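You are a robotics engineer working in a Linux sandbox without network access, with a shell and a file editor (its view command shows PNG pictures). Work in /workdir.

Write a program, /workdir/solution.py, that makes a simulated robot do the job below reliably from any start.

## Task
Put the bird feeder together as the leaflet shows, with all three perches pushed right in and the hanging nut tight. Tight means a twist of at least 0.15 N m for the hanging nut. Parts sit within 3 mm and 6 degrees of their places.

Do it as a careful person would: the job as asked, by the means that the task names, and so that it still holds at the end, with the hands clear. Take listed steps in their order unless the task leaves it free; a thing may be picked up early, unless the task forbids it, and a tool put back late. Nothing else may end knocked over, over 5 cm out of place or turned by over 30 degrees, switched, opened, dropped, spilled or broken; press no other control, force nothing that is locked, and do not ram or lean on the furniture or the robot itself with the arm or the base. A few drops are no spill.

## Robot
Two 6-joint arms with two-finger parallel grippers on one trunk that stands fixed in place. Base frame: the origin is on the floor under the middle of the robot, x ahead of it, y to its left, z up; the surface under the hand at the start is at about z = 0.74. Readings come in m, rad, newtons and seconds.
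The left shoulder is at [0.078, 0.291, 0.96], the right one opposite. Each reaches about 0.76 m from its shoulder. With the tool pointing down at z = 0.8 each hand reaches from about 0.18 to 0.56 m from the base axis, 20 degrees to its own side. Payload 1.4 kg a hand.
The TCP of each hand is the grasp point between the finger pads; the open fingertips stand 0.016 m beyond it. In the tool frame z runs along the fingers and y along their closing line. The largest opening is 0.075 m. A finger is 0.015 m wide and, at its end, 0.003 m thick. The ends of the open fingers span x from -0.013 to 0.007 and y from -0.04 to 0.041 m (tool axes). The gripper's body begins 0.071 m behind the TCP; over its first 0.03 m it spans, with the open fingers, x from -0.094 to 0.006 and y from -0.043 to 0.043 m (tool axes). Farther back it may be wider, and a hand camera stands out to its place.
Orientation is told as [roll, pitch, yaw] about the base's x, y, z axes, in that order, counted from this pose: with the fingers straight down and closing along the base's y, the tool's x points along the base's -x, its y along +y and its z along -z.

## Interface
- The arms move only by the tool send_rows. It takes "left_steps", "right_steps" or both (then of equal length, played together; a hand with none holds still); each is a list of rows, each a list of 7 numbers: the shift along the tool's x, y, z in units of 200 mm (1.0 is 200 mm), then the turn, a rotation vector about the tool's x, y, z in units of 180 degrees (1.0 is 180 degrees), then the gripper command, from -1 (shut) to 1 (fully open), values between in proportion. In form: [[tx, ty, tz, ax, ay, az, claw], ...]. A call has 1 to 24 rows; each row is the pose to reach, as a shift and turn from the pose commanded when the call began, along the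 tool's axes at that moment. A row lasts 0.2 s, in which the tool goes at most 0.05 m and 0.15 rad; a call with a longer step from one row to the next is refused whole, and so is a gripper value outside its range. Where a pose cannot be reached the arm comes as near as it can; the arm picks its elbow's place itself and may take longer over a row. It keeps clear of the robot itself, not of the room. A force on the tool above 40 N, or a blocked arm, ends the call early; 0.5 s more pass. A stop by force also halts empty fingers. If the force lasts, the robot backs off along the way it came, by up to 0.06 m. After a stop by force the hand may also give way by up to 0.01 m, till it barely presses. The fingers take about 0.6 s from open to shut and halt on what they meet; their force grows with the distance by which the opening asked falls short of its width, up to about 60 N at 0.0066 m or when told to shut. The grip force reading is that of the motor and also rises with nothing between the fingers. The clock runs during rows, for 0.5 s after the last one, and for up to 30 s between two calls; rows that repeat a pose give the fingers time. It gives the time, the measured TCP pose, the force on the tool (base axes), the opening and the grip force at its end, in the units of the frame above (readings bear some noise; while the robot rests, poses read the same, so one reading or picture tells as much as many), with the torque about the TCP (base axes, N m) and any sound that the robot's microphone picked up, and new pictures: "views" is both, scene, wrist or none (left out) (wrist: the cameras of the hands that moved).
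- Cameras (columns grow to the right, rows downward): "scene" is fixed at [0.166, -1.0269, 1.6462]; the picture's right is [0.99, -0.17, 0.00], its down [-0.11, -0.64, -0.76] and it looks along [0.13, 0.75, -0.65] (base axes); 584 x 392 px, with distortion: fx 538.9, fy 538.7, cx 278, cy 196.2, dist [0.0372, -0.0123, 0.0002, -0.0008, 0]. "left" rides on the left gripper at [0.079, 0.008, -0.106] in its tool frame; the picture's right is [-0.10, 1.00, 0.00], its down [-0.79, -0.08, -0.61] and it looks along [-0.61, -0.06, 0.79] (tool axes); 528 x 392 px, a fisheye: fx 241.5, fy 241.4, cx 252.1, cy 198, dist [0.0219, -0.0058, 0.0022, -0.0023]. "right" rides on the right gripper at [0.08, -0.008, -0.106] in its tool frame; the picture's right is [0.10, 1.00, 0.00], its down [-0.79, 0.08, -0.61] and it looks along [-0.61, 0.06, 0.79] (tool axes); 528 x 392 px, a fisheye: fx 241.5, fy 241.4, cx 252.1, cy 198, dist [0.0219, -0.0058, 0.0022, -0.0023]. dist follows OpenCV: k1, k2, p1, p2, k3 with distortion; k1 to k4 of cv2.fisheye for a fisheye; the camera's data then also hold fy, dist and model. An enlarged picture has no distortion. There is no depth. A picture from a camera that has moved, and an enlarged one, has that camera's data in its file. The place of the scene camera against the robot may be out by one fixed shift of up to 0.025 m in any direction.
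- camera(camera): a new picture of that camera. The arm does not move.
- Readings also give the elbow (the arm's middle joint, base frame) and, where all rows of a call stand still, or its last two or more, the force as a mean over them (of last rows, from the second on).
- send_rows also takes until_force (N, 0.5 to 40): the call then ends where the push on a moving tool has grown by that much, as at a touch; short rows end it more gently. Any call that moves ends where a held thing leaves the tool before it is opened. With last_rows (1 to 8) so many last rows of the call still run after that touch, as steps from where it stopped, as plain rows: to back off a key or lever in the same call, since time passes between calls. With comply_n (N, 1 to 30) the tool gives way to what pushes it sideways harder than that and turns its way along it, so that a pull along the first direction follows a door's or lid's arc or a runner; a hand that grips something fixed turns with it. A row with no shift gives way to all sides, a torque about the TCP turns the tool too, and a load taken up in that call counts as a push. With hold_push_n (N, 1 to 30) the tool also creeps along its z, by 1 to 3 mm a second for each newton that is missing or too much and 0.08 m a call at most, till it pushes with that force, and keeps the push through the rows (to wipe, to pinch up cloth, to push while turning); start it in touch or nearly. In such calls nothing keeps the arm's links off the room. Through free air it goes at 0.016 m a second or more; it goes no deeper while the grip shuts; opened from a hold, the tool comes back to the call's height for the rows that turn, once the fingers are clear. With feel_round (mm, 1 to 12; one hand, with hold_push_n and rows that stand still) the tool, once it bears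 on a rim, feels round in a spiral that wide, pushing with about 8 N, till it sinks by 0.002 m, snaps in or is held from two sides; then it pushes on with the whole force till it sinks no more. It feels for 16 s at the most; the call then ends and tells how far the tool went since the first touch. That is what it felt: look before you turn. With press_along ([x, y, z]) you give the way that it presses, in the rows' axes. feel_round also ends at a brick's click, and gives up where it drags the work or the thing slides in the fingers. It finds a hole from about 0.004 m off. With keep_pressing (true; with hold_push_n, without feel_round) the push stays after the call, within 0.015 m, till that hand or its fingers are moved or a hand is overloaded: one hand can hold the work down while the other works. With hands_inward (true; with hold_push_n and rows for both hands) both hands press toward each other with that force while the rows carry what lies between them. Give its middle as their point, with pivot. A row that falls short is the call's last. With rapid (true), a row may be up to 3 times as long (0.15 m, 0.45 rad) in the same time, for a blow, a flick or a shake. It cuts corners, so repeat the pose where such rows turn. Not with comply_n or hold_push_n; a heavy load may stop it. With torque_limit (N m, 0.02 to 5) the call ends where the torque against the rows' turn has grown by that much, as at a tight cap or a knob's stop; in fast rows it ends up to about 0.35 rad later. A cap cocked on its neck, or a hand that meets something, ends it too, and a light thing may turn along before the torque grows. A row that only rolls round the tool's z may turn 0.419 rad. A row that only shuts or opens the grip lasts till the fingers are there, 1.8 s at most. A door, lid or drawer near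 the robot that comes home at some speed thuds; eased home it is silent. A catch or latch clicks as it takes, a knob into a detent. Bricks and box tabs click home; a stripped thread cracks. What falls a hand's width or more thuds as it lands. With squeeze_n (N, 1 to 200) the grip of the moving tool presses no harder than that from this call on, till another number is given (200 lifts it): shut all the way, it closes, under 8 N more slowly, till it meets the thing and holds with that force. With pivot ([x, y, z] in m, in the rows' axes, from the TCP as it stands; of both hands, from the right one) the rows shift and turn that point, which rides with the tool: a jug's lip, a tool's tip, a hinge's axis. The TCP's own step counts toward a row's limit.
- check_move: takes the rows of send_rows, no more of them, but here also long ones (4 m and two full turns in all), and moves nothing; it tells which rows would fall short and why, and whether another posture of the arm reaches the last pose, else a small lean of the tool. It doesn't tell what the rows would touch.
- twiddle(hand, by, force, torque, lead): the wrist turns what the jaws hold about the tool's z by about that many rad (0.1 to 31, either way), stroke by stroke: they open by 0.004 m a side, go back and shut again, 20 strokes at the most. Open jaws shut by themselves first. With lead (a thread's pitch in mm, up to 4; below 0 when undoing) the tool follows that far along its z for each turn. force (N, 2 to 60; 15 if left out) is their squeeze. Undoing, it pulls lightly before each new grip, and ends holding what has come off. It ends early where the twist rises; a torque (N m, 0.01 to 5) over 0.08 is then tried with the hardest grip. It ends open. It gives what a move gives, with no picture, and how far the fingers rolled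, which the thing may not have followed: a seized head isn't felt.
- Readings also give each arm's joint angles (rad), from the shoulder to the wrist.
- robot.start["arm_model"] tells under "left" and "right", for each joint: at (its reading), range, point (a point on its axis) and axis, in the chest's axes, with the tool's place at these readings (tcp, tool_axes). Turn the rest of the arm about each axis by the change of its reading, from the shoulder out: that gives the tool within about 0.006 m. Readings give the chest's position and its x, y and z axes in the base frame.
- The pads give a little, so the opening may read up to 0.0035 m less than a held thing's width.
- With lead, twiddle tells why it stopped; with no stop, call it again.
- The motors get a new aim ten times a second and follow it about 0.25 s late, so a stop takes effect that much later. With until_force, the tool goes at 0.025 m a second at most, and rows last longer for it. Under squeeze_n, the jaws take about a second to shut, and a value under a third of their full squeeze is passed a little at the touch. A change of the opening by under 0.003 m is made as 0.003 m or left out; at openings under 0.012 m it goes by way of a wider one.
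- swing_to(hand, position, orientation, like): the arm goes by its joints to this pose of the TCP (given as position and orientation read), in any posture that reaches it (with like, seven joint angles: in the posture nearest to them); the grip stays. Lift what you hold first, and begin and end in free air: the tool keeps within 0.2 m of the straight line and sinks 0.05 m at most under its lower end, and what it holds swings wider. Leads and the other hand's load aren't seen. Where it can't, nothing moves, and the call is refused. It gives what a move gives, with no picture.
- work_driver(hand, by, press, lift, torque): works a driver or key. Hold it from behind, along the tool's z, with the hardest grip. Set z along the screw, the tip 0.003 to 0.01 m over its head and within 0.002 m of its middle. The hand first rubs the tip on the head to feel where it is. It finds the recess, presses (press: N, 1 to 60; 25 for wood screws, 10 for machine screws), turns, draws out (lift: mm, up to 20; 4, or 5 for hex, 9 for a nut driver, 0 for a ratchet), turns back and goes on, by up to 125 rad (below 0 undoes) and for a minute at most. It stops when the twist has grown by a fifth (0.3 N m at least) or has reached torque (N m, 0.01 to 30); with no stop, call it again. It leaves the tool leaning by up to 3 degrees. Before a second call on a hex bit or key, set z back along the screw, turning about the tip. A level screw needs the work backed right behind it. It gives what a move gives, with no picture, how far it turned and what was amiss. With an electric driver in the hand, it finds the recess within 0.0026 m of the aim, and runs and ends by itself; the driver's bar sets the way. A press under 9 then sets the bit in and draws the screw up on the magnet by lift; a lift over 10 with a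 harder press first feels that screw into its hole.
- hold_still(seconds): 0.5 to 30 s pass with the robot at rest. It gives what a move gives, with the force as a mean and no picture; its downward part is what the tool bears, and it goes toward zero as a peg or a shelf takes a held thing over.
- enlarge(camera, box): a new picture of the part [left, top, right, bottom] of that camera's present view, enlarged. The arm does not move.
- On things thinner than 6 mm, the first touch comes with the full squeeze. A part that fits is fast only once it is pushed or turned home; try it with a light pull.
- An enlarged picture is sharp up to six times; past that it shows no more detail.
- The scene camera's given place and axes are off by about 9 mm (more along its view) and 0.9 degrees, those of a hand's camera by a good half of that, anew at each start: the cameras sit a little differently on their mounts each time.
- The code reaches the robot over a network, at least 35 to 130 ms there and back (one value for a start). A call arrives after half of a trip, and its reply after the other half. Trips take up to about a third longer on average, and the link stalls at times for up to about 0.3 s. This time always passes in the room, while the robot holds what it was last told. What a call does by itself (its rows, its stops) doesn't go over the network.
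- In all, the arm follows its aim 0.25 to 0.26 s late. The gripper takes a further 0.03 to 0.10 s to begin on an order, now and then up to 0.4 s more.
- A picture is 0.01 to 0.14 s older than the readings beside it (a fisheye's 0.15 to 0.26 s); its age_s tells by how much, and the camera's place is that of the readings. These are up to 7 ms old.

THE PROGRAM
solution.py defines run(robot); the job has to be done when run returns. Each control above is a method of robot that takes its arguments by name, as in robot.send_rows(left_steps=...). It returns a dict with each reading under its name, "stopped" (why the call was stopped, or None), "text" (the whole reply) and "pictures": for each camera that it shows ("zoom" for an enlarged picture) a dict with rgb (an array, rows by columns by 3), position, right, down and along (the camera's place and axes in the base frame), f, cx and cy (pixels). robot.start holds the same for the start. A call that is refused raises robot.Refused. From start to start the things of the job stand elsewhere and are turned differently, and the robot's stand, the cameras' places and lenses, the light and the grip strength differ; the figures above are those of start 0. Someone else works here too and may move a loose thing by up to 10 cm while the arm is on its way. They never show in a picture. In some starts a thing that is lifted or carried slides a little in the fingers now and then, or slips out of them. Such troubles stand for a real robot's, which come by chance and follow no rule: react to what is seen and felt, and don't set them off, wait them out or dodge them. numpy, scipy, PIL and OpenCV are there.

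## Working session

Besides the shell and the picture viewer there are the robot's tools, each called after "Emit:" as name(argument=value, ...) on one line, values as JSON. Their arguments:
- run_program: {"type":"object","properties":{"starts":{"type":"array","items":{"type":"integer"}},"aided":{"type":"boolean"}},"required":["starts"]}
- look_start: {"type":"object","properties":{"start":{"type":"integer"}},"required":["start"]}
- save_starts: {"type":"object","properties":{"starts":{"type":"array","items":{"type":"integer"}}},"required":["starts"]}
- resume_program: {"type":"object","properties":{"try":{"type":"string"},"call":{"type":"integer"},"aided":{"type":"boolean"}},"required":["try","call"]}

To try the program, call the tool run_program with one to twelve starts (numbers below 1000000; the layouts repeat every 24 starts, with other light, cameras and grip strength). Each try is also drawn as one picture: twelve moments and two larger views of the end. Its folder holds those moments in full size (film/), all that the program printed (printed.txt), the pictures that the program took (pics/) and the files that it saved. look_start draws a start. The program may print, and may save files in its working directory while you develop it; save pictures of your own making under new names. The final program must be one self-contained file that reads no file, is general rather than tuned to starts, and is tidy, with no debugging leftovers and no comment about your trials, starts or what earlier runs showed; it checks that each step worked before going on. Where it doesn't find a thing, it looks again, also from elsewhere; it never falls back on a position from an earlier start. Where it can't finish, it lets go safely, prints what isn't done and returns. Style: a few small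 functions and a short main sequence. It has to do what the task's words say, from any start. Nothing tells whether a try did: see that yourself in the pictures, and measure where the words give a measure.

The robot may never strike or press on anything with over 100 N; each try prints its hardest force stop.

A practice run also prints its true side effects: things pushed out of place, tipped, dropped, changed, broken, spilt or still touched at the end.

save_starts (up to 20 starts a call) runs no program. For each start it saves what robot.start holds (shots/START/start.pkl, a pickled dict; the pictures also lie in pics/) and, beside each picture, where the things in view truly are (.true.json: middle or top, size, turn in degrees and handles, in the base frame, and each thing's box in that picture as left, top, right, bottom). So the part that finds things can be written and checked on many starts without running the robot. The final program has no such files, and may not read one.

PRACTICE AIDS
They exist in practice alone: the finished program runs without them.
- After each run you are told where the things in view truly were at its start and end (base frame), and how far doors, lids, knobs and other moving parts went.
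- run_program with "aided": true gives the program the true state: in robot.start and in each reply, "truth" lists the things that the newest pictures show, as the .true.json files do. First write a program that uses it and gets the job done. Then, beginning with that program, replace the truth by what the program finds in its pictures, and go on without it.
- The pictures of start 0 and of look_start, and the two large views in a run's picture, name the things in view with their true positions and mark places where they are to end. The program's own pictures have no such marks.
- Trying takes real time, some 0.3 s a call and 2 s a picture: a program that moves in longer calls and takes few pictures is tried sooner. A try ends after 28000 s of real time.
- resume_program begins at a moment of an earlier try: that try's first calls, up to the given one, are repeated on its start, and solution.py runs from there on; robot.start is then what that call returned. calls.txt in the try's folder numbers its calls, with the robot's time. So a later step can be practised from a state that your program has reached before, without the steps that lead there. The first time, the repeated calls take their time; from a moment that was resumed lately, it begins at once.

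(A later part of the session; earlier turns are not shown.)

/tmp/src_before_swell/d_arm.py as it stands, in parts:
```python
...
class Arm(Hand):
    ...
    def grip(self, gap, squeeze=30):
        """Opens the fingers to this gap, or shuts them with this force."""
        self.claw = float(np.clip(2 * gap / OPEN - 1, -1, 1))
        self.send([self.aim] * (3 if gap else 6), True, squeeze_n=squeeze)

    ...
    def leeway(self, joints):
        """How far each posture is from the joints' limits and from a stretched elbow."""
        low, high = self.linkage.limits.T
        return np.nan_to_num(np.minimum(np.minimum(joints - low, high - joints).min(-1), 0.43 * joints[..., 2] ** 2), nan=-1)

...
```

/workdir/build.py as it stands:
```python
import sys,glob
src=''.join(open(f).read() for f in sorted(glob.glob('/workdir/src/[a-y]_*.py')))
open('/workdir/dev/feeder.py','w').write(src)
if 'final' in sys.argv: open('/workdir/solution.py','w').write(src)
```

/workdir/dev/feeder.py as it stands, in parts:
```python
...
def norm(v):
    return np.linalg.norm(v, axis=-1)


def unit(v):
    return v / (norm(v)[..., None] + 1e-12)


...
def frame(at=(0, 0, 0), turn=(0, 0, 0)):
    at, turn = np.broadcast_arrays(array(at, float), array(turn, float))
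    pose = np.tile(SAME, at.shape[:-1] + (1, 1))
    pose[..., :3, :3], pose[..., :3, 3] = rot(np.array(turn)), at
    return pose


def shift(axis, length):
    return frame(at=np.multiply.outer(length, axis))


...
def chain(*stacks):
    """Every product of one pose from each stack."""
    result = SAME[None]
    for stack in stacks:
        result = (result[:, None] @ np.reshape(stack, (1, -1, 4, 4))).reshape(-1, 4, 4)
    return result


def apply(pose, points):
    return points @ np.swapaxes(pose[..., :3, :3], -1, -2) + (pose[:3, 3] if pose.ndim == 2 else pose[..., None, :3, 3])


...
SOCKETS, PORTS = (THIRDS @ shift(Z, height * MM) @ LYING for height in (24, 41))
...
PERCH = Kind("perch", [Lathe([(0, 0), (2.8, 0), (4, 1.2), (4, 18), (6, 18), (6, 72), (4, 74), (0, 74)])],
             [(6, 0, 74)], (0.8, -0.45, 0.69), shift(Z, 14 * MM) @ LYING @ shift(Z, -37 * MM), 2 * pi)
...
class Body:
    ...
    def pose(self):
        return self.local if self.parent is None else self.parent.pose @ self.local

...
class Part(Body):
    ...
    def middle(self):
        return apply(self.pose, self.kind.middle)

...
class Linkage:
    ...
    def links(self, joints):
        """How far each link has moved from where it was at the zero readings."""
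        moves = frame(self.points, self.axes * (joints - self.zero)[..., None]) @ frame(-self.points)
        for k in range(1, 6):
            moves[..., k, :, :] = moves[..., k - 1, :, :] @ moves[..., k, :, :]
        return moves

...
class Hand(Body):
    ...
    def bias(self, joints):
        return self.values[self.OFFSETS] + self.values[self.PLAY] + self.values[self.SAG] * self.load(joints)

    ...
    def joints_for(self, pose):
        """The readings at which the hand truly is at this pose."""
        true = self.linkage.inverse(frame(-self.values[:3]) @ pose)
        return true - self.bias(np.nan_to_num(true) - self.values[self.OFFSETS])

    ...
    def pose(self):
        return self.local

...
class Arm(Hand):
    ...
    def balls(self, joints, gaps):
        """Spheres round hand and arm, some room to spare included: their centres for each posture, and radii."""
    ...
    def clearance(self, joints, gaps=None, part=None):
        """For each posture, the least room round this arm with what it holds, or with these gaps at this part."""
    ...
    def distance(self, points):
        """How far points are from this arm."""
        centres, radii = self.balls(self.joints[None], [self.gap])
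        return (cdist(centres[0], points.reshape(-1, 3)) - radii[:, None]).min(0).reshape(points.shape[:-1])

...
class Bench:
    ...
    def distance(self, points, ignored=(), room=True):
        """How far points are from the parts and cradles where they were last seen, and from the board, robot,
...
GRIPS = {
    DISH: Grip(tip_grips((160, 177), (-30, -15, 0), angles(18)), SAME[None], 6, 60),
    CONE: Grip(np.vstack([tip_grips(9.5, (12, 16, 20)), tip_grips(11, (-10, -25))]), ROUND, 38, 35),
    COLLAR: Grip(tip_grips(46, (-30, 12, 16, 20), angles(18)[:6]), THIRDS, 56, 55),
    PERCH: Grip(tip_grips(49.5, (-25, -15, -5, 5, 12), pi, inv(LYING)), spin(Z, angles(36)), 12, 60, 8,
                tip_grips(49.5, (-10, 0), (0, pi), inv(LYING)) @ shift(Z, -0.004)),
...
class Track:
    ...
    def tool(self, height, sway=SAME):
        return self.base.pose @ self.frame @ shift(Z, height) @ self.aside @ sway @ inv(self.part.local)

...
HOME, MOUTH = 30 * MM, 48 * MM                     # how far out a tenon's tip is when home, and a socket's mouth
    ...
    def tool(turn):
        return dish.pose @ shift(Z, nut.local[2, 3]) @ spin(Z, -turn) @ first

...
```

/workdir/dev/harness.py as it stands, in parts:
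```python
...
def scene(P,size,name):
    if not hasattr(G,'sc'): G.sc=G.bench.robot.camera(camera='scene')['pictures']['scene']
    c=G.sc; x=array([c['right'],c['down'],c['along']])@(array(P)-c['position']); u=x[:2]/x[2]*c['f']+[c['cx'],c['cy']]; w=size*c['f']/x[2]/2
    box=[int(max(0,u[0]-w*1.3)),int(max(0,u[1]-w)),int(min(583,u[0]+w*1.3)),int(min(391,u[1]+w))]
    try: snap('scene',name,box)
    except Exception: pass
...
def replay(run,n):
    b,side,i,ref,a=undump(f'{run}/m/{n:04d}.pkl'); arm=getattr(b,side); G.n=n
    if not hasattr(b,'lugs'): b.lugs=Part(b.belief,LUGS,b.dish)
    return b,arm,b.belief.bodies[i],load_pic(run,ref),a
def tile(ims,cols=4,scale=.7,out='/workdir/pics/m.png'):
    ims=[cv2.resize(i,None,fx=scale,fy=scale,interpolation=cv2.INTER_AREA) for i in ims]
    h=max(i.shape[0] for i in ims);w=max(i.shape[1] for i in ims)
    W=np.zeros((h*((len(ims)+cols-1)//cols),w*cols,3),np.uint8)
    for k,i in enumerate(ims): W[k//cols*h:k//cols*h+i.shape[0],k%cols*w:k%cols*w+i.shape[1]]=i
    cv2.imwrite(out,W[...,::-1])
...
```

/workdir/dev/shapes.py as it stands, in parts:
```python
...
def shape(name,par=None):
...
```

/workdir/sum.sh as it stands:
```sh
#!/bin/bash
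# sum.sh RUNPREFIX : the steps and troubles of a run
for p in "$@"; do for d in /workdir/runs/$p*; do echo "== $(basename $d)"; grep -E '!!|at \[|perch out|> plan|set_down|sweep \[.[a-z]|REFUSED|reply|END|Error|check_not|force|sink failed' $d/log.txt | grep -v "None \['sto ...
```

```bash
cd /workdir; N=70 W=150 ./sum.sh 065; N=40 W=170 ./sum.sh 066; sed -n '/MARK s0/,/cannot find/p' runs/066*/log.txt | cut -c1-170 | head -70
```

```text
== 065_start88
6  > sweep ['dish']
53  > sweep ['roof', 'collar', 'cone', 'tube', 'perch', 'perch', 'perch', 'nut']
80  > plan cone left 0.41 0s
123  > plan collar left 0.66 0s
170  > plan perch left 0.21 0s
183  !! trouble: the left arm cannot bring the perch there
183  at [('attempt', 1796), ('do_step', 1787), ('fit_perch', 1584), ('__init__', 1386)]
184  > set_down left perch [ 0.29 -0.1 ]
202  > plan perch left 0.19 0s
215  reply send_rows stopped in row 5 (left hand): the held thing left the tool; the commanded pose is now the measured one ['heard: thud', 'stopped i
215  !! trouble: the left arm was stopped: stopped in row 5 (left hand): the held thing left the tool; the commanded pose is now the measured one
215  at [('attempt', 1796), ('do_step', 1787), ('fit_perch', 1585), ('watch_near', 1186), ('watch', 1172), ('try_travel', 957), ('follow', 788), ('<ge
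223  > sweep ['perch']
225  > plan perch left 0.51 0s
261  perch out 0.8
282  > set_down left dish [0.29 0.03]
295  > plan perch right 0.06 177s
337  perch out 0.3
356  > set_down left dish [ 0.29 -0. ]
369  > plan perch right 0.13 117s
406  perch out 0.4
413  > plan tube left 1.00 0s
421  reply send_rows stopped in row 8 (left hand): the held thing left the tool; the commanded pose is now the measured one ['stopped in row 8 (left h
421  !! trouble: the left arm was stopped: stopped in row 8 (left hand): the held thing left the tool; the commanded pose is now the measured one
421  at [('attempt', 1796), ('do_step', 1787), ('stack', 1672), ('pick', 1373), ('settle', 816), ('follow', 788), ('<genexpr>', 788), ('send', 765)]
426  > sweep ['tube']
428  > plan tube left 1.00 0s
472  > plan roof right 0.75 0s
519  > set_down right nut [ 0.3 -0.24]
529  > plan nut right 0.26 61s
701  reply send_rows stopped in row 5 (right hand): the torque grew by the amount asked; the commanded pose is now the measured one ['stopped in row 5
701  force r [-1.1, 0.7, 1.1] [-0.03, 0.01, 0.01]
706  reply send_rows stopped in row 3 (right hand): the torque grew by the amount asked; the commanded pose is now the measured one ['stopped in row 3
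706  force r [0.0, 1.6, 0.8] [0.02, 0.06, -0.06]
725  perch out 0.1
738  perch out 0.8
753  perch out 0.3
755  END 2060s {'send_rows': (486, 1523), 'enlarge': (260, 246), 'camera': (9, 9)} cpu 289
== 066_start37
6  > sweep ['dish']
50  > sweep ['roof', 'collar', 'cone', 'tube', 'perch', 'perch', 'perch', 'nut']
80  > plan cone right 0.30 0s
85  reply send_rows None ['the right forearm leant on something, up to 6 N']
100  reply send_rows stopped in row 6 (right hand): the held thing left the tool; the commanded pose is now the measured one ['heard: thud', 'stopped in row 6 (right hand
100  !! trouble: the right arm was stopped: stopped in row 6 (right hand): the held thing left the tool; the commanded pose is now the measured one
100  at [('attempt', 1796), ('do_step', 1787), ('stack', 1679), ('travel', 947), ('try_travel', 957), ('follow', 788), ('<genexpr>', 788), ('send', 765)]
110  > sweep ['cone']
128  !! trouble: cannot find the cone
128  at [('attempt', 1796), ('do_step', 1786), ('take_stock', 1211)]
136  > sweep ['cone']
154  !! trouble: cannot find the cone
154  at [('attempt', 1796), ('do_step', 1786), ('take_stock', 1211)]
162  > sweep ['cone']
180  !! trouble: cannot find the cone
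180  at [('attempt', 1796), ('do_step', 1786), ('take_stock', 1211)]
188  > sweep ['cone']
206  !! trouble: cannot find the cone
206  at [('attempt', 1796), ('do_step', 1786), ('take_stock', 1211)]
206  !! not done: cone
206  END 355s {'send_rows': (79, 172), 'enlarge': (79, 70), 'camera': (48, 42)} cpu 72
  70  136.6 MARK s0 call 70
  72  140.4 see R dish ok agree 0.78 chi 3.4 size 200 [-0.8 -0.1  0.8  0.  -0.1  0.1] 0.4s
  73  140.4 see R roof ok agree 0.99 chi 0.3 size 143 [ 0.8  0.1 -0.7  0.   0.   0.1] 0.2s
  74  140.4 see L collar ok agree 0.86 chi 1.4 size 139 [-0.4 -0.3 -0.7  0.2  0.2 -0.1] 0.5s
  75  140.4 see L cone ok agree 0.98 chi 0.2 size 46 [ 0.4 -0.4 -0.3  0.   0.1  0. ] 0.1s
  76  140.4 see L tube NO agree 0.00 chi 0.1 size 80 [-0.6 -0.5 -0.1 -0.   0.  -0. ] 0.1s
  77  140.4 see R perch ok agree 0.97 chi 0.6 size 122 [-0.1  0.2 -0.1 -0.   0.   0. ] 0.2s
  78  140.4 see R perch ok agree 0.94 chi 1.3 size 129 [ 0.2  0.3 -0.   0.  -0.1  0. ] 0.2s
  79  140.4 see R perch ok agree 0.96 chi 0.7 size 129 [ 0.5  0.3 -0.5  0.  -0.3  0. ] 0.2s
  80  140.4 see R nut ok agree 0.97 chi 0.6 size 69 [ 0.8 -0.  -0.8  0.  -0.   0. ] 0.2s
  80  140.4 > sweep []
  80  140.4 > plan cone right 0.30 0s
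  80  140.4 > grasp right cone
  84  151.3 see R cone ok agree 0.92 chi 4.5 size 177 [-3.8 -1.9 -1.4  0.   0.4  0. ] 0.3s
  85  153.2   reply send_rows None ['the right forearm leant on something, up to 6 N']
  87  154.2 see R cone ok agree 0.90 chi 18.7 size 200 [ 1.  -2.2 -1.1  0.1  0.3 -0.1] 0.2s
  88  156.1   reply send_rows None ['the right forearm leant on something, up to 4 N']
  91  161.0    grip r 0.0367 [0.6, 1.4, -0.5]
  94  163.8 see R cone ok agree 0.90 chi 0.9 size 198 [ 0.2 -0.1  1.7  1.2  0.7 -0. ] 0.2s
  95  167.4   reply send_rows None ['the right forearm leant on something, up to 4 N']
  97  170.4 see R dish ok agree 0.92 chi 11.0 size 200 [ 0.2 -3.9 -0.4 -0.3  0.1 -0.2] 0.3s
  98  170.4 see R rod ok agree 0.92 chi 3.2 size 156 [ 0.1 -0.6 -0.2  0.3  0.1 -0. ] 0.1s
 100  175.6   reply send_rows stopped in row 6 (right hand): the held thing left the tool; the commanded pose is now the measured one ['heard: thud', 'stopped in row 6 (r
 100  175.6 !! trouble: the right arm was stopped: stopped in row 6 (right hand): the held thing left the tool; the commanded pose is now the measured one
 100  175.6    at [('attempt', 1796), ('do_step', 1787), ('stack', 1679), ('travel', 947), ('try_travel', 957), ('follow', 788), ('<genexpr>', 788), ('send', 765)]
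 101  175.6 see R dish ok agree 0.95 chi 4.8 size 200 [-2.4  1.7  0.4  0.2  0.3  0.2] 0.3s
 101  175.6 > sweep []
 103  180.5 see R dish ok agree 0.77 chi 7.0 size 200 [-0.9 -3.3 -1.1 -0.4 -0.1  0.2] 0.4s
 104  180.5 see R roof ok agree 0.99 chi 0.4 size 144 [ 0.6 -0.4 -0.5  0.   0.  -0. ] 0.1s
 105  180.5 see L collar ok agree 0.85 chi 2.9 size 139 [-0.3 -0.2 -0.5  0.2  0.1 -0. ] 0.4s
 106  180.5 see L tube NO agree 0.00 chi 0.3 size 80 [-0.6 -1.  -0.1 -0.   0.  -0. ] 0.0s
 107  180.5 see R perch ok agree 0.97 chi 0.6 size 123 [ 0.1 -0.1 -0.3 -0.   0.   0.1] 0.2s
 108  180.5 see R perch ok agree 0.97 chi 0.1 size 130 [ 0.1 -0.  -0.1  0.  -0.   0. ] 0.1s
 109  180.5 see R perch ok agree 0.96 chi 0.1 size 130 [ 0.2  0.  -0.4 -0.  -0.   0. ] 0.1s
 110  180.5 see R nut ok agree 0.95 chi 0.3 size 69 [ 0.6 -0.3 -0.8  0.  -0.   0.1] 0.2s
 110  180.5 > sweep ['cone']
 128  209.8 !! trouble: cannot find the cone
```

View /workdir/runs/066_start37/film.png

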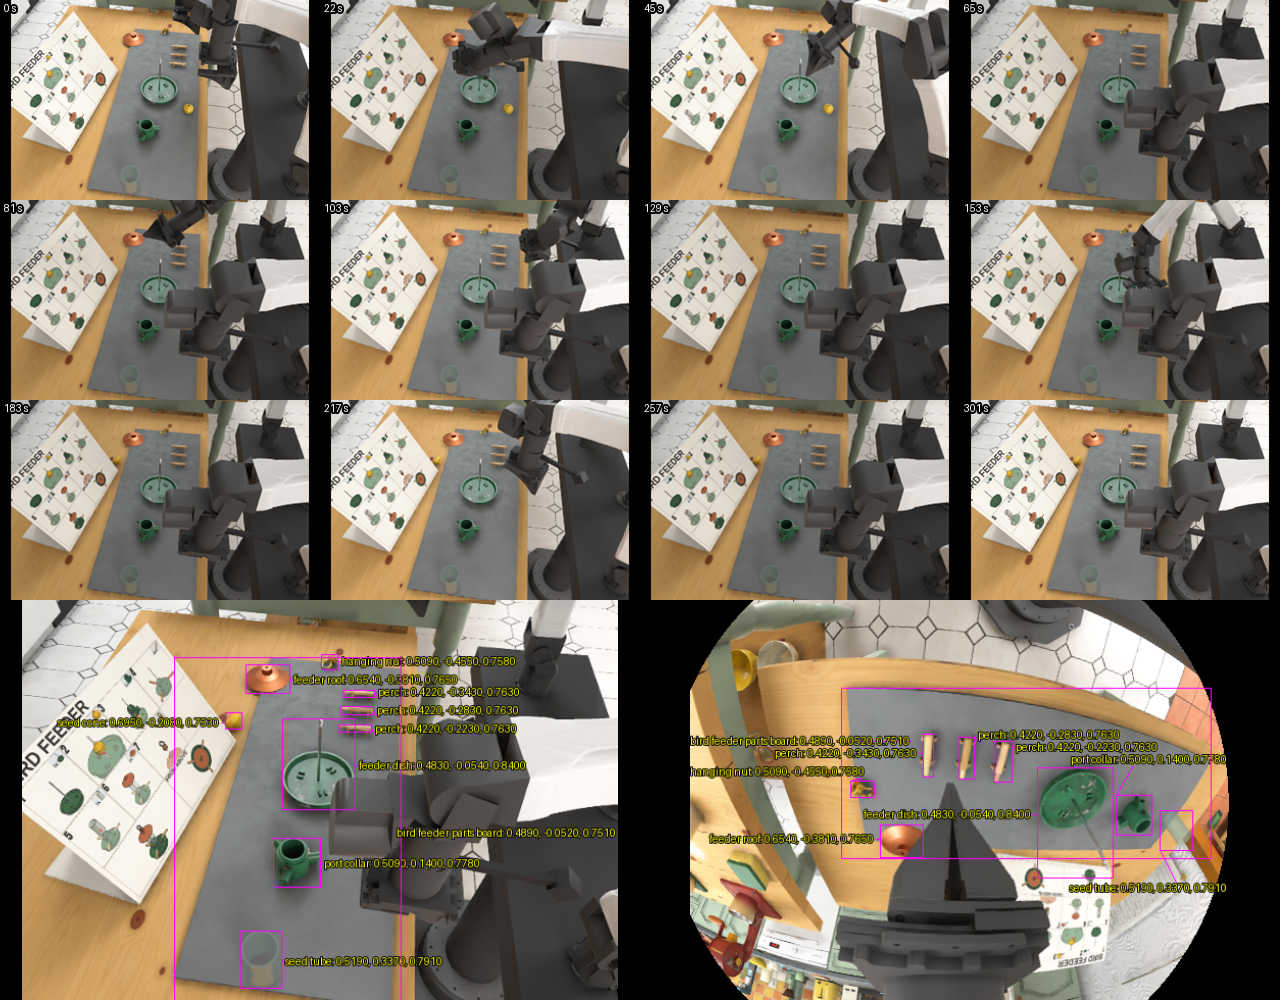

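```bash
cd /workdir && ls runs/066_start37 | head -20; sed -n '82,102p' runs/066*/calls.txt | cut -c1-200; grep -n -E "leant" runs/*/log.txt | cut -c1-160 | head -30; sed -n '/ 202  /,/ 232  /p' runs/065*/log.txt | cut -c1-250 | head -50
```

```text
calls.txt
ck_end.pkl
ck_s0.pkl
film
film.png
log.txt
m
pics
printed.txt
solution.py
82 148.5 s send_rows
83 151.3 s send_rows
84 151.3 s enlarge
85 153.2 s send_rows
86 154.2 s send_rows
87 154.3 s enlarge
88 156.1 s send_rows
89 157.1 s send_rows
90 158.1 s send_rows
91 161.0 s send_rows
92 162.8 s send_rows
93 163.8 s send_rows
94 163.9 s enlarge
95 167.4 s send_rows
96 170.4 s send_rows
97 170.5 s enlarge
98 170.9 s enlarge
99 173.5 s send_rows
100 175.6 s send_rows
101 175.7 s enlarge
102 180.5 s send_rows
runs/009_start8/log.txt:39:  63  133.0   reply send_rows None ['the left forearm leant on something, up to 14 N']
runs/062_start64/log.txt:282: 571  791.7   reply send_rows None ['left hand out of reach, approached as far as the arm can: row 16 (row 16: the arm would meet t
runs/066_start37/log.txt:61:  85  153.2   reply send_rows None ['the right forearm leant on something, up to 6 N']
runs/066_start37/log.txt:63:  88  156.1   reply send_rows None ['the right forearm leant on something, up to 4 N']
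runs/066_start37/log.txt:66:  95  167.4   reply send_rows None ['the right forearm leant on something, up to 4 N']
 202  316.1 see R nut ok agree 0.86 chi 2.3 size 81 [ 0.1  0.4 -0.4 -0.4  0.   0.3] 0.4s
 202  316.1 > sweep []
 202  316.1 > plan perch left 0.19 0s
 202  316.1 > grasp left perch
 205  325.2 see L perch ok agree 0.97 chi 1.1 size 200 [-1.  -0.4  0.   0.   0.3  0.1] 0.3s
 207  327.4 see L perch ok agree 0.97 chi 0.6 size 200 [-0.3 -0.2 -0.2 -0.   0.1 -0. ] 0.3s
 211  333.6    grip l 0.0106 [0.4, -0.8, 1.2]
 213  335.5 see L perch ok agree 0.94 chi 2.1 size 197 [ 1.1  0.8  3.3 -0.  -0.9  0.4] 0.2s
 215  342.2   reply send_rows stopped in row 5 (left hand): the held thing left the tool; the commanded pose is now the measured one ['heard: thud', 'stopped in row 5 (left hand): the held thing left the tool; the commanded pose is now the measured o
 215  342.2 !! trouble: the left arm was stopped: stopped in row 5 (left hand): the held thing left the tool; the commanded pose is now the measured one
 215  342.2    at [('attempt', 1796), ('do_step', 1787), ('fit_perch', 1585), ('watch_near', 1186), ('watch', 1172), ('try_travel', 957), ('follow', 788), ('<genexpr>', 788), ('send', 765)]
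 216  342.2 see L dish ok agree 0.85 chi 2.7 size 137 [-0.6  1.4  0.9  0.   0.2 -0. ] 0.6s
 216  342.2 > sweep []
 218  346.7 see L dish ok agree 0.88 chi 4.3 size 139 [-1.7  2.3 -1.2  0.3  0.2 -0.1] 0.5s
 219  346.7 see R roof ok agree 0.95 chi 1.5 size 154 [ 0.8  0.9 -1.1  0.   0.1  0. ] 0.2s
 220  346.7 see L tube ok agree 0.89 chi 0.7 size 80 [-0.4 -0.  -0.3  0.   0.1  0. ] 0.2s
 221  346.7 see R perch ok agree 0.94 chi 1.4 size 111 [ 0.1  0.2  0.   0.  -0.   0. ] 0.2s
 222  346.7 see R perch ok agree 0.97 chi 0.3 size 101 [ 0.1  0.1 -0.   0.  -0.   0. ] 0.1s
 223  346.7 see R nut ok agree 0.86 chi 2.9 size 81 [ 0.2  0.5 -0.6 -0.3  0.1  0.2] 0.2s
 223  346.7 > sweep ['perch']
 225  346.7 see L perch ok agree 0.97 chi 1.1 size 103 vs 0.62 [ 5.2 -5.2 -2.5  0.8  0.4  1.8] 0.8s
 225  346.7 > plan perch left 0.51 0s
 225  346.7 > grasp left perch
 228  356.5 see L perch ok agree 0.97 chi 8.4 size 198 [ 2.3 -6.  -6.5 -0.6 -0.4 -0.7] 0.2s
 230  358.5 see L perch ok agree 0.96 chi 1.8 size 200 [ 0.1 -1.3 -0.9 -0.1  0.1 -0.1] 0.1s
 234  364.5    grip l 0.0103 [-0.2, 0.4, 4.5]
 237  367.4 see L perch ok agree 0.77 chi 2.2 size 200 [ 0.8 -1.3 -3.   0.3  0.2  0.1] 0.2s
 239  371.5 see L collar ok agree 0.82 chi 0.7 size 199 [ 0.1  0.2 -0.8  0.2 -0.   0. ] 0.5s
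 240  371.5 see L dish ok agree 0.76 chi 0.6 size 200 [ 0.   0.1  0.2 -0.1  0.1  0. ] 0.3s
 242  377.3 > enter 
 246  380.4 see L perch ok agree 0.94 chi 0.1 size 200 [ 0.  -0.3 -0.1 -0.  -0.   0.1] 0.1s
 247  380.4 see L collar ok agree 0.68 chi 5.5 size 200 [-1.8 -0.8  0.5  0.1  0.3 -0. ] 0.4s
 248  380.4 see L dish ok agree 0.66 chi 1.1 size 200 [-0.2 -0.4  0.1 -0.1  0.1  0. ] 0.3s
 250  383.9    sink from [-0.2  0.5 51.4 -0.1 -0.   0.1] doubt 0.51
 251  385.0    sink want 45.4 [ 0.4 -0.4 44.6 -0.2  0.1 -0.1] [-0.3, -0.4, -0.2]
 252  386.0    sink want 39.4 [ 0.3  1.  36.3  0.4  0.7 -0.1] [-2.1, 1.1, -1.0]
 253  387.1    sink want 32.0 [-0.5  0.8 30.7  0.2  0.2  0.1] [-1.4, 0.8, 0.0]
 255  389.5 > let_go 
 257  392.8 > confirm 
 260  399.6 see L collar ok agree 0.79 chi 3.7 size 171 [ 2.2 -0.6  0.9  0.2 -0.2  0.1] 0.5s
 261  399.6 see L perch ok agree 0.98 chi 1.4 size 200 [-0.4  0.7  0.4 -3.  -1.   0.5] 0.2s
 261  399.6    perch out 0.8
 261  399.6 MARK s3 call 261
 263  405.1 see L dish ok agree 0.88 chi 6.6 size 140 [-2.9  3.2 -1.   0.3  0.2 -0.2] 0.3s
 264  405.1 see R roof ok agree 0.96 chi 0.8 size 154 [ 0.6  0.7 -0.9 -0.   0.   0. ] 0.2s
 265  405.1 see L tube ok agree 0.89 chi 0.2 size 80 [-0.1  0.1  0.2  0.1  0.1  0. ] 0.2s
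 266  405.1 see R perch ok agree 0.94 chi 0.6 size 111 [ 0.1  0.1 -0.   0.  -0.   0. ] 0.2s
 267  405.1 see R perch ok agree 0.95 chi 0.1 size 101 [ 0.   0.1 -0.1  0.  -0.   0. ] 0.1s
 268  405.1 see R nut ok agree 0.86 chi 1.9 size 81 [ 0.1  0.3 -0.3 -0.2  0.   0.2] 0.3s
 268  405.1 > sweep []
```

```bash
cd /workdir && grep -E "^ 4(1[3-9]|2[0-9]|3[0-9]) " runs/065*/log.txt | cut -c1-200 | head -40; cat ov.py | head -20; python3 ov.py '066*' 4 0.6 84 87 94 97 98 101
```

```text
 413  721.5 see R nut ok agree 0.86 chi 1.7 size 81 [ 0.1 -0.4 -0.2 -0.3 -0.1  0.3] 0.3s
 413  721.5 > sweep []
 413  721.5 > plan tube left 1.00 0s
 413  721.5 > grasp left tube
 416  729.4 see L tube ok agree 0.89 chi 4.4 size 80 [-1.8  0.4 -1.4  0.2  0.4 -0.1] 0.2s
 418  731.6 see L tube ok agree 0.89 chi 2.0 size 80 [-1.   0.5 -0.1  0.2  0.2  0. ] 0.2s
 420  736.9    grip l 0.0545 [-0.1, 0.5, 0.7]
 421  738.9   reply send_rows stopped in row 8 (left hand): the held thing left the tool; the commanded pose is now the measured one ['stopped in row 8 (left hand): the held thing left the tool; the c
 421  738.9 !! trouble: the left arm was stopped: stopped in row 8 (left hand): the held thing left the tool; the commanded pose is now the measured one
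 421  738.9    at [('attempt', 1796), ('do_step', 1787), ('stack', 1672), ('pick', 1373), ('settle', 816), ('follow', 788), ('<genexpr>', 788), ('send', 765)]
 422  738.9 see R dish ok agree 0.75 chi 0.7 size 200 [-0.5 -1.   0.5 -0.  -0.  -0. ] 0.4s
 422  738.9 > sweep []
 424  743.5 see L dish ok agree 0.82 chi 2.3 size 115 [-1.4  2.1 -0.7  0.2  0.2 -0. ] 0.3s
 425  743.5 see R roof ok agree 0.93 chi 11.1 size 155 [ 0.1  1.6 -1.1  0.1  0.1  0.1] 0.2s
 426  743.5 see R nut ok agree 0.87 chi 7.8 size 81 [-0.1  0.7 -0.4 -0.1  0.   0.1] 0.4s
 426  743.5 > sweep ['tube']
 428  743.5 see L tube ok agree 0.89 chi 2.2 size 80 [-9.2 10.7 -0.3  0.   0.1  0. ] 0.3s
 428  743.5 > plan tube left 1.00 0s
 428  743.5 > grasp left tube
 431  751.4 see L tube ok agree 0.88 chi 8.3 size 80 [-2.4  2.4 -0.8  0.4  0.3  0. ] 0.2s
 433  753.4 see L tube ok agree 0.85 chi 1.2 size 80 [-0.5  0.4 -0.1  0.2  0.1  0. ] 0.2s
 435  758.7    grip l 0.0543 [-0.1, 0.4, 2.7]
 437  760.5 see L tube ok agree 0.84 chi 1.1 size 80 [ 1.1 -0.5  1.5  0.3 -0.  -0. ] 0.3s
 439  765.8 see L collar ok agree 0.83 chi 2.4 size 178 [ 0.  -1.6  0.9 -0.2  0.1 -0.2] 0.6s
import sys,glob; sys.path.insert(0,'/workdir/dev')
from harness import tile,cv2
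run=glob.glob('/workdir/runs/'+sys.argv[1])[0]; cols,scale=int(sys.argv[2]),float(sys.argv[3]); ims=[]
for a in sys.argv[4:]:
    f=f'{run}/m/{int(a):04d}.jpg' if a.isdigit() else (glob.glob(f'{run}/{a}')+glob.glob(f'{run}/{a}.jpg')+glob.glob(f'{run}/pics/{a}.png'))[0]
    im=cv2.imread(f)[...,::-1].copy()
    if not a.isdigit(): cv2.putText(im,a,(3,18),0,.55,(255,255,0),2)
    ims.append(im)
tile(ims,cols,scale)
```

View /workdir/pics/m.png

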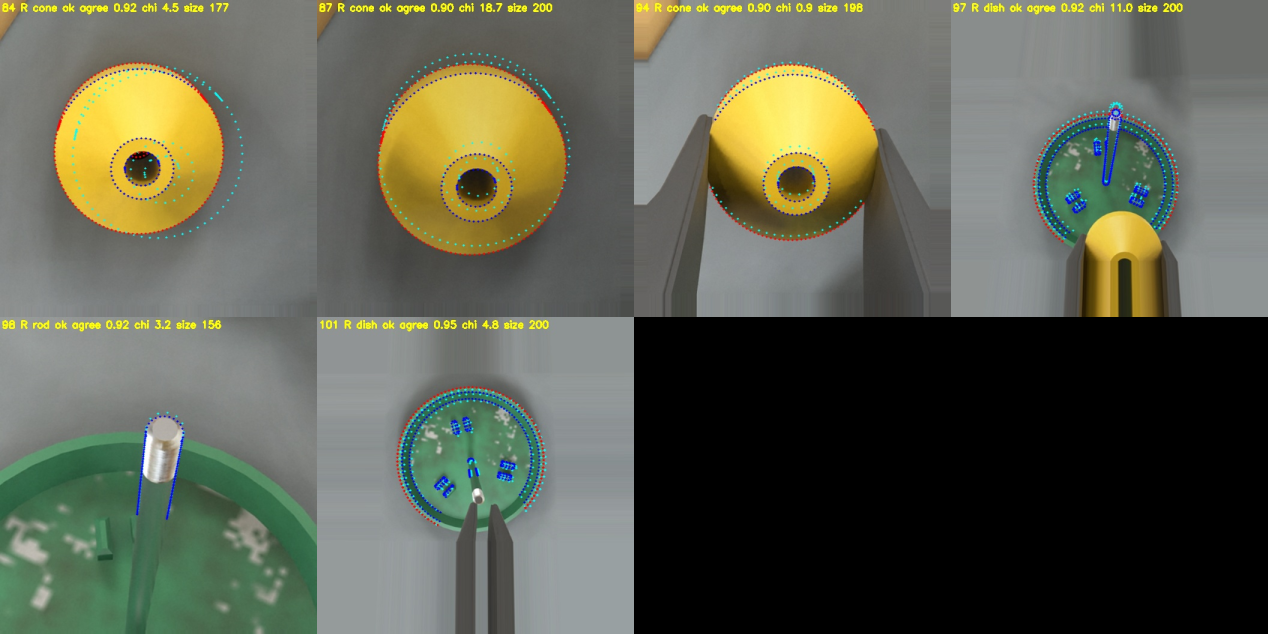

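```bash
cd /workdir && ls runs/066_start37/film | head -20; cat > /tmp/q.py <<'E'
import sys; sys.path.insert(0,'/workdir/dev')
from harness import *
run='/workdir/runs/066_start37'
for n in (84,87,94,97,101):
    b,arm,part,pic,a=replay(run,n); arm=b.right
    c,r=arm.balls(arm.joints[None],[arm.gap]); c=c[0]
    print(n,'joints',arm.joints.round(2),'tcp',arm.pose[:3,3].round(3),'z',arm.pose[:3,2].round(2),'clear %.3f'%arm.clearance(arm.joints[None])[0])
    print('   balls',c[:9].round(3).tolist()); print('   dist',(b.distance(c[:9],[b.cone])-r[:9]).round(3),'other',(b.left.distance(c[:9])-r[:9]).round(3),'rod',b.rod.pose[:3,3].round(3), 'cone',b.cone.pose[:3,3].round(3))
E
python3 /tmp/q.py | cut -c1-330
```

```text
00_0s.png
01_22s.png
02_45s.png
03_65s.png
04_81s.png
05_103s.png
06_129s.png
07_153s.png
08_183s.png
09_217s.png
10_257s.png
11_301s.png
84 joints [0.59 0.7  1.66 0.69 1.19 1.58] tcp [0.35 0.01 0.81] z [-0.17  0.29 -0.94] clear 0.016
   balls [[0.123, -0.259, 1.025], [0.171, -0.227, 1.092], [0.218, -0.196, 1.159], [0.262, -0.166, 1.126], [0.307, -0.136, 1.092], [0.352, -0.106, 1.059], [0.396, -0.077, 1.026], [0.341, -0.114, 0.95], [0.359, -0.102, 1.025]]
   dist [0.11 0.18 0.21 0.22 0.17 0.11 0.06 0.04 0.08] other [0.46 0.44 0.41 0.39 0.37 0.34 0.31 0.37 0.34] rod [ 0.47 -0.06  0.93] cone [0.35 0.01 0.75]
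87 joints [0.59 0.74 1.69 0.61 1.18 1.59] tcp [0.35 0.01 0.79] z [-0.16  0.3  -0.94] clear 0.016
   balls [[0.126, -0.257, 1.021], [0.175, -0.223, 1.086], [0.225, -0.19, 1.15], [0.267, -0.161, 1.114], [0.31, -0.133, 1.077], [0.352, -0.104, 1.04], [0.395, -0.075, 1.003], [0.34, -0.112, 0.927], [0.357, -0.101, 1.002]]
   dist [0.11 0.17 0.21 0.21 0.15 0.1  0.04 0.03 0.06] other [0.46 0.43 0.41 0.39 0.36 0.34 0.32 0.37 0.34] rod [ 0.47 -0.06  0.93] cone [0.35 0.01 0.75]
94 joints [0.59 0.69 1.67 0.69 1.2  1.59] tcp [0.35 0.01 0.81] z [-0.16  0.28 -0.95] clear 0.025
   balls [[0.122, -0.259, 1.025], [0.169, -0.228, 1.092], [0.216, -0.196, 1.16], [0.26, -0.166, 1.127], [0.305, -0.136, 1.095], [0.35, -0.106, 1.062], [0.395, -0.076, 1.029], [0.34, -0.113, 0.953], [0.357, -0.101, 1.028]]
   dist [0.11 0.18 0.2  0.22 0.17 0.12 0.06 0.04 0.08] other [0.46 0.43 0.41 0.39 0.37 0.34 0.31 0.36 0.34] rod [ 0.47 -0.06  0.93] cone [0.35 0.01 0.79]
97 joints [0.09 0.8  1.14 1.19 0.93 1.41] tcp [ 0.49 -0.13  0.92] z [-0.09  0.56 -0.83] clear 0.047
   balls [[0.142, -0.294, 1.018], [0.206, -0.288, 1.079], [0.269, -0.282, 1.14], [0.331, -0.276, 1.132], [0.393, -0.27, 1.124], [0.456, -0.265, 1.116], [0.518, -0.259, 1.108], [0.446, -0.266, 1.037], [0.473, -0.263, 1.11]]
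   dist [0.1  0.17 0.23 0.23 0.22 0.2  0.2  0.15 0.2 ] other [0.5  0.5  0.5  0.51 0.5  0.5  0.51 0.5  0.5 ] rod [ 0.47 -0.06  0.93] cone [ 0.49 -0.12  0.91]
101 joints [0.33 0.62 1.15 1.2  1.22 1.86] tcp [ 0.47 -0.07  0.97] z [ 0.    0.33 -0.95] clear 0.018
   balls [[0.127, -0.278, 1.029], [0.175, -0.261, 1.1], [0.224, -0.245, 1.172], [0.283, -0.224, 1.175], [0.343, -0.204, 1.177], [0.402, -0.183, 1.18], [0.462, -0.163, 1.182], [0.406, -0.182, 1.101], [0.42, -0.177, 1.177]]
   dist [0.12 0.19 0.24 0.27 0.25 0.23 0.21 0.15 0.22] other [0.48 0.47 0.46 0.45 0.43 0.41 0.4  0.41 0.41] rod [ 0.47 -0.06  0.93] cone [ 0.47 -0.06  0.95]
```

```bash
cd /workdir && python3 -c "
import cv2
im=cv2.imread('runs/066_start37/film/07_153s.png'); print(im.shape)
h,w=im.shape[:2]; c=im[:int(h*.75),int(w*.3):int(w*.9)]
cv2.imwrite('pics/m.png',cv2.resize(c,None,fx=1000/c.shape[1],fy=1000/c.shape[1],interpolation=cv2.INTER_CUBIC))"; cat dev/selfcol.py | head -30; sed -n 30,45p runs/009_start8/log.txt | cut -c1-200
```

```text
(400, 640, 3)
import sys; sys.path.insert(0,'/workdir/dev')
from harness import *
def main(robot):
    b=begin(robot); G.moves=False; G.verbose=False; b.floor=0.74; b.board=array([(0.17,-.5),(.8,.5)]); b.TRUNK=array([(-1,0,0),(-.9,.1,.1)])
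    out=[]; dice=np.random.default_rng(1)
    for arm in b.arms:
        o=arm.other; far=o.joints.copy(); o.follow(np.linspace(o.joints,o.joints_for(lookouts(o)[0]),30))
        far=o.joints.copy(); far[0]=-0.9; o.follow(np.linspace(o.joints,far,40))
        arm.follow(np.linspace(arm.joints,arm.joints_for(lookouts(arm)[0]),30))
        n=0
        while n<(450 if arm is b.left else 200):
            P=hand_poses((dice.uniform(.1,.4),arm.outward*dice.uniform(-.2,.45),dice.uniform(.78,1.1)),dice.uniform(-pi,pi),dice.uniform(-1.4,.7),dice.uniform(-.9,.9))[0]
            q=arm.joints_for(P)
            if arm.leeway(q)<.04: continue
            path=np.linspace(arm.joints,q,25)[1:]
            if arm.clearance(path).min()<.005: continue
            s=twist_between(SAME,inv(arm.linkage.forward(arm.aim))@arm.linkage.forward(path))
            try: r=robot.check_move(**{arm.side+'_steps':np.c_[s[:,:3]/.2,s[:,3:]/pi,np.ones(24)].tolist()})['text']
            except robot.Refused as e: r='REFUSED '+str(e)
            out.append((arm.side,path,r)); n+=1
        o.follow(np.linspace(o.joints,o.joints_for(lookouts(o)[0]),30))
    pickle.dump(out,open('selfcol.pkl','wb')); mark('end')
  47   92.0 board [[0.208, -0.42], [0.548, 0.42]]
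  47   92.0 MARK survey call 47
  49   97.6 see L collar ok agree 0.52 chi 35.4 size 200 [-2.4 -4.7  5.  -0.2 -0.   0.1] 0.5s
  51  102.6 see L collar ok agree 0.43 chi 12.8 size 200 [ 1.6 -1.9 -2.9 -0.3  0.  -0.9] 0.6s
  53  106.8 see L collar ok agree 0.55 chi 27.6 size 192 [ 2.5 -4.4  2.2  0.4  0.3  0.3] 0.6s
  56  115.5 see L collar ok agree 0.43 chi 14.5 size 200 [-4.3  2.9 -0.7  0.1  0.3 -0.1] 0.9s
  58  119.4 see L collar ok agree 0.50 chi 4.1 size 194 [ 0.4 -0.1  1.3  0.2  0.1 -0.1] 0.7s
  60  123.1 see L cone NO agree 0.89 chi 43.3 size 182 [ 0.6 -5.7  3.9 -0.2 -0.1 -0.3] 0.2s
  62  127.3 see L cone ok agree 0.57 chi 6.4 size 177 [-0.4 -3.   0.2  0.2  0.1 -0.1] 0.4s
  63  133.0   reply send_rows None ['the left forearm leant on something, up to 14 N']
  63  133.0 REFUSED send_rows row 1 steps farther than a row can; nothing moved
  63  133.0 Traceback (most recent call last):
  File "/workdir/dev/harness.py", line 79, in guarded
    try: f(*a)
         ~^^^^
  File "solution.py", line 15, in collect
```

View /workdir/pics/m.png

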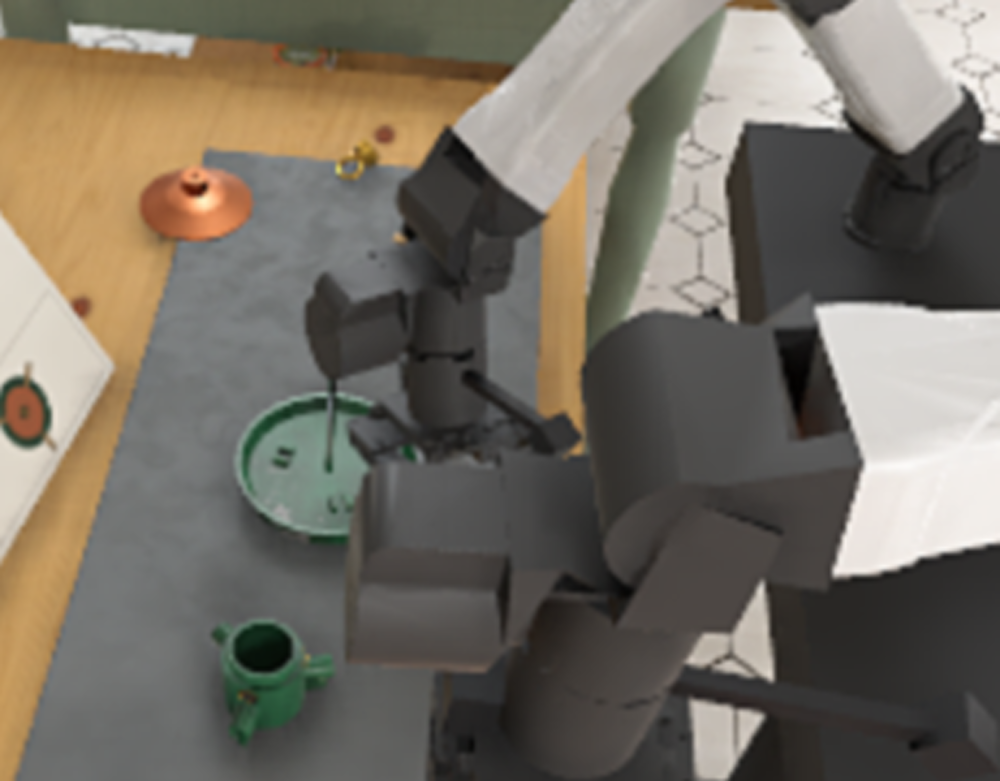

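```bash
cd /workdir && cat > /tmp/q.py <<'E'
import sys; sys.path.insert(0,'/workdir/dev')
from harness import *
np.set_printoptions(precision=3)
b,arm,part,pic,a=replay('/workdir/runs/066_start37',87)
for arm in b.arms:
    L=arm.linkage; print(arm.side,'zero',L.zero,'\naxes',L.axes.tolist(),'\npoints',L.points.round(3).tolist(),'wrist',L.wrist,'tool',L.tool[:3,3])
arm=b.right; L=arm.linkage; links=frame(arm.values[:3])@L.links(arm.joints+arm.bias(arm.joints))
print('wrist now',apply(links[3],L.wrist),'axis',links[3,:3,:3]@L.axes[4],'rod top',b.rod.pose[:3,3])
d=b.rod.pose[:3,3]-apply(links[3],L.wrist); ax=links[3,:3,:3]@L.axes[4]; print('along',d@ax,'across',norm(d-ax*(d@ax)))
E
python3 /tmp/q.py | cut -c1-430; grep -n "outward" /tmp/src_before_swell/d_arm.py
```

```text
left zero [0.771 0.301 1.407 1.423 1.559 0.765] 
axes [[0.0, 0.0, -0.9999999999989999], [0.6966813117737674, 0.7173807565185887, 0.0], [0.6966813117737674, 0.7173807565185887, 0.0], [0.6966813117737674, 0.7173807565185887, 0.0], [0.7173363913975096, -0.6966353412066153, 0.01130057329261377], [-9.999703863145074e-05, 0.01609952321966357, 0.9998703892758759]] 
points [[0.06, 0.3, 0.919], [0.074, 0.286, 0.96], [0.13, 0.232, 1.212], [0.31, 0.057, 1.238], [0.339, 0.029, 1.165], [0.311, 0.056, 1.129]] wrist [0.311 0.056 1.164] tool [0.267 0.054 0.998]
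right zero [0.226 0.293 1.518 1.322 1.562 0.224] 
axes [[0.0, 0.0, 0.9999999999989999], [-0.22449433158946563, 0.9744753948059434, 0.0], [-0.22449433158946563, 0.9744753948059434, 0.0], [-0.22449433158946563, 0.9744753948059434, 0.0], [-0.9744308850753871, -0.22450711586558333, -0.00900028526855345], [0.006800147904818612, 0.010500228382440505, -0.9999217485335486]] 
points [[0.06, -0.3, 0.919], [0.08, -0.296, 0.96], [0.154, -0.278, 1.213], [0.4, -0.222, 1.213], [0.439, -0.213, 1.139], [0.401, -0.221, 1.104]] wrist [ 0.4   -0.222  1.139] tool [ 0.357 -0.22   0.972]
wrist now [ 0.397 -0.074  0.929] axis [-0.829 -0.559 -0.033] rod top [ 0.47  -0.06   0.931]
along -0.06897829773675122 across 0.029394109136770003
15:        self.bench, self.claw, self.outward = bench, 1.0, 1 if side == "left" else -1
113:        points, outward = self.linkage.points, self.linkage.axes[4]
116:                   apply(links[:, 3], array([self.linkage.wrist + 0.068 * outward, points[3] + 0.045 * outward])),
```

```bash
cd /workdir && cat > /tmp/e.py <<'E'
import sys; sys.path.insert(0,'dev'); from ed import *
sub('d_arm.py','''        points, outward = self.linkage.points, self.linkage.axes[4]
''','''        points, wrist = self.linkage.points, self.linkage.wrist
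        forward = unit(points[4] - wrist)
''','''array([self.linkage.wrist + 0.068 * outward, points[3] + 0.045 * outward])''','''array([wrist + 0.068 * forward, points[3] + 0.045 * forward])''')
E
python3 /tmp/e.py && python3 build.py && mkdir -p /tmp/fk && cp dev/*.py /tmp/fk/ && sed -i "s|/workdir/dev|/tmp/fk|" /tmp/fk/fake.py && (cd /tmp/fk && OMP_NUM_THREADS=1 OPENBLAS_NUM_THREADS=1 nohup python3 fake.py $(seq 0 23) > /tmp/fk/out.txt 2>&1 &) ; cat > /tmp/q.py <<'E'
import sys; sys.path.insert(0,'/workdir/dev')
from harness import *
np.set_printoptions(precision=3)
run='/workdir/runs/065_start88'
for n in (183,213,216,228):
    try: b,arm,part,pic,a=replay(run,n)
    except Exception as e: print(n,e); continue
    print(n,[(p.middle.round(3).tolist(),p.pose[:3,2].round(2).tolist()) for p in b.perches[:1]],'dish',b.dish.middle)
    if n==183:
        arm=b.left; part=b.perches[0]; grip=GRIPS[PERCH]
        for s in SOCKETS:
            ways=b.collar.pose@chain(s,grip.turns)[:,None]@shift(Z,array([MOUTH+.012,HOME]))@inv(part.local)
            J=arm.joints_for(ways.reshape(-1,4,4)).reshape(36,2,6); lw=arm.leeway(J).min(1); ok=lw>-.05
            for k in np.flatnonzero(ok): print('   ',k,'leeway %.3f'%lw[k],arm.clearance(J[k],[grip.gap,grip.width],part),J[k,1].round(2))
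            print()
E
python3 /tmp/q.py | cut -c1-200 | head -50; python3 -c "
import cv2
im=cv2.imread('runs/066_start37/film/11_301s.png'); c=im[60:200,130:330]
cv2.imwrite('pics/m.png',cv2.resize(c,None,fx=4,fy=4,interpolation=cv2.INTER_CUBIC))"; ls runs/066_start37/pics | tail -30 | head -12
```

```text
183 [([0.256, -0.095, 0.807], [-1.0, 0.0, -0.0])] dish [0.244 0.068 0.84 ]

    0 leeway 0.679 [-0.016 -0.018] [ 0.85  0.33  2.26  0.62  1.58 -0.4 ]
    1 leeway 0.766 [ 0.004 -0.011] [ 0.75  0.4   2.18  0.72  1.44 -0.51]
    2 leeway 0.699 [ 0.003 -0.015] [ 0.67  0.5   2.08  0.84  1.31 -0.63]
    3 leeway 0.564 [ 0.009 -0.002] [ 0.6   0.61  1.97  0.97  1.2  -0.75]
    4 leeway 0.411 [0.016 0.003] [ 0.54  0.74  1.84  1.12  1.11 -0.87]
    5 leeway 0.242 [0.016 0.002] [ 0.5   0.89  1.71  1.29  1.03 -1.  ]
    6 leeway 0.060 [0.011 0.002] [ 0.46  1.04  1.57  1.48  0.97 -1.14]
    27 leeway -0.029 [-0.08 -0.08] [1.5  1.3  1.83 1.56 2.79 1.57]
    28 leeway 0.348 [-0.052 -0.052] [1.49 1.05 2.02 1.12 2.76 1.07]
    29 leeway 0.437 [-0.052 -0.052] [1.46 0.84 2.17 0.8  2.67 0.7 ]
    30 leeway 0.560 [-0.052 -0.052] [1.41 0.66 2.28 0.6  2.55 0.44]
    31 leeway 0.579 [-0.033 -0.032] [1.35 0.52 2.35 0.49 2.4  0.24]
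    32 leeway 0.544 [-0.02 -0.02] [1.26 0.42 2.38 0.45 2.24 0.09]
    33 leeway 0.540 [-0.02 -0.02] [ 1.17  0.34  2.39  0.45  2.08 -0.05]
    34 leeway 0.563 [-0.015 -0.016] [ 1.06  0.3   2.37  0.49  1.91 -0.17]
    35 leeway 0.611 [-0.026 -0.011] [ 0.95  0.3   2.32  0.54  1.74 -0.29]

    0 leeway 0.173 [-0.015 -0.017] [0.94 0.38 2.19 0.55 1.46 1.79]
    1 leeway 0.146 [-0.015 -0.011] [0.97 0.27 2.38 0.3  1.5  1.81]
    2 leeway 0.124 [-0.017 -0.015] [0.99 0.18 2.56 0.03 1.55 1.83]
    3 leeway 0.112 [-0.02 -0.02] [ 1.03  0.16  2.73 -0.28  1.61  1.84]
    4 leeway 0.112 [-0.02 -0.02] [ 1.07  0.23  2.88 -0.67  1.67  1.84]
    5 leeway 0.065 [-0.026 -0.026] [ 1.11  0.48  2.99 -1.2   1.74  1.82]
    32 leeway 0.063 [-0.004  0.003] [0.89 0.99 1.37 1.47 1.36 1.7 ]
    33 leeway 0.271 [-0.005 -0.002] [0.9  0.82 1.59 1.24 1.38 1.72]
    34 leeway 0.236 [-0.006 -0.015] [0.91 0.66 1.8  1.01 1.4  1.74]
    35 leeway 0.203 [-0.012 -0.01 ] [0.93 0.51 2.   0.78 1.43 1.77]

213 [([0.257, -0.099, 0.81], [-1.0, -0.0, -0.01])] dish [0.244 0.068 0.84 ]
216 [([0.413, 0.118, 0.882], [-0.41, 0.86, -0.29])] dish [0.244 0.068 0.84 ]
228 [([0.416, 0.107, 0.761], [-0.46, 0.89, 0.01])] dish [0.244 0.068 0.84 ]
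216_zoom.json
216_zoom.png
217_zoom.json
217_zoom.png
218_zoom.json
218_zoom.png
219_zoom.json
219_zoom.png
220_zoom.json
220_zoom.png
221_left.json
221_left.png
```

View /workdir/pics/m.png

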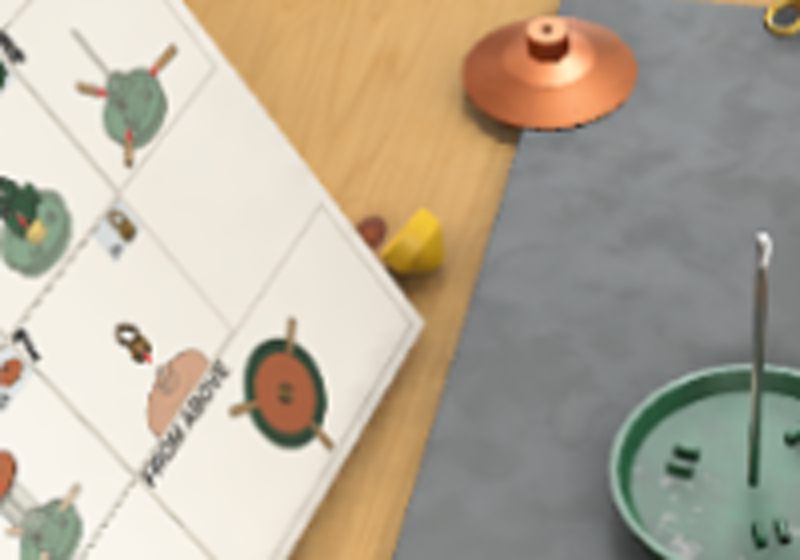

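```bash
cd /workdir && python3 - <<'E'
import sys,glob; sys.path.insert(0,'dev')
from harness import tile,cv2
ims=[cv2.imread(glob.glob(f'shots/{n}/pics/*scene.png')[0])[...,::-1] for n in range(0,24,2)]
tile(ims,4,.55)
E
cut -c1-200 /tmp/fk/out.txt
```

```text
0 con:L0.41 col:L0.65 per:R0.25 [dish>0.43,0.01] per:R0.25(20s) [dish>0.28,0.05] per:R0.25 tub:L1.00 [dish>0.34,-0.08] roo:R0.75(30s) nut:R0.15 turn:0.62 | 344 calls 74s
```

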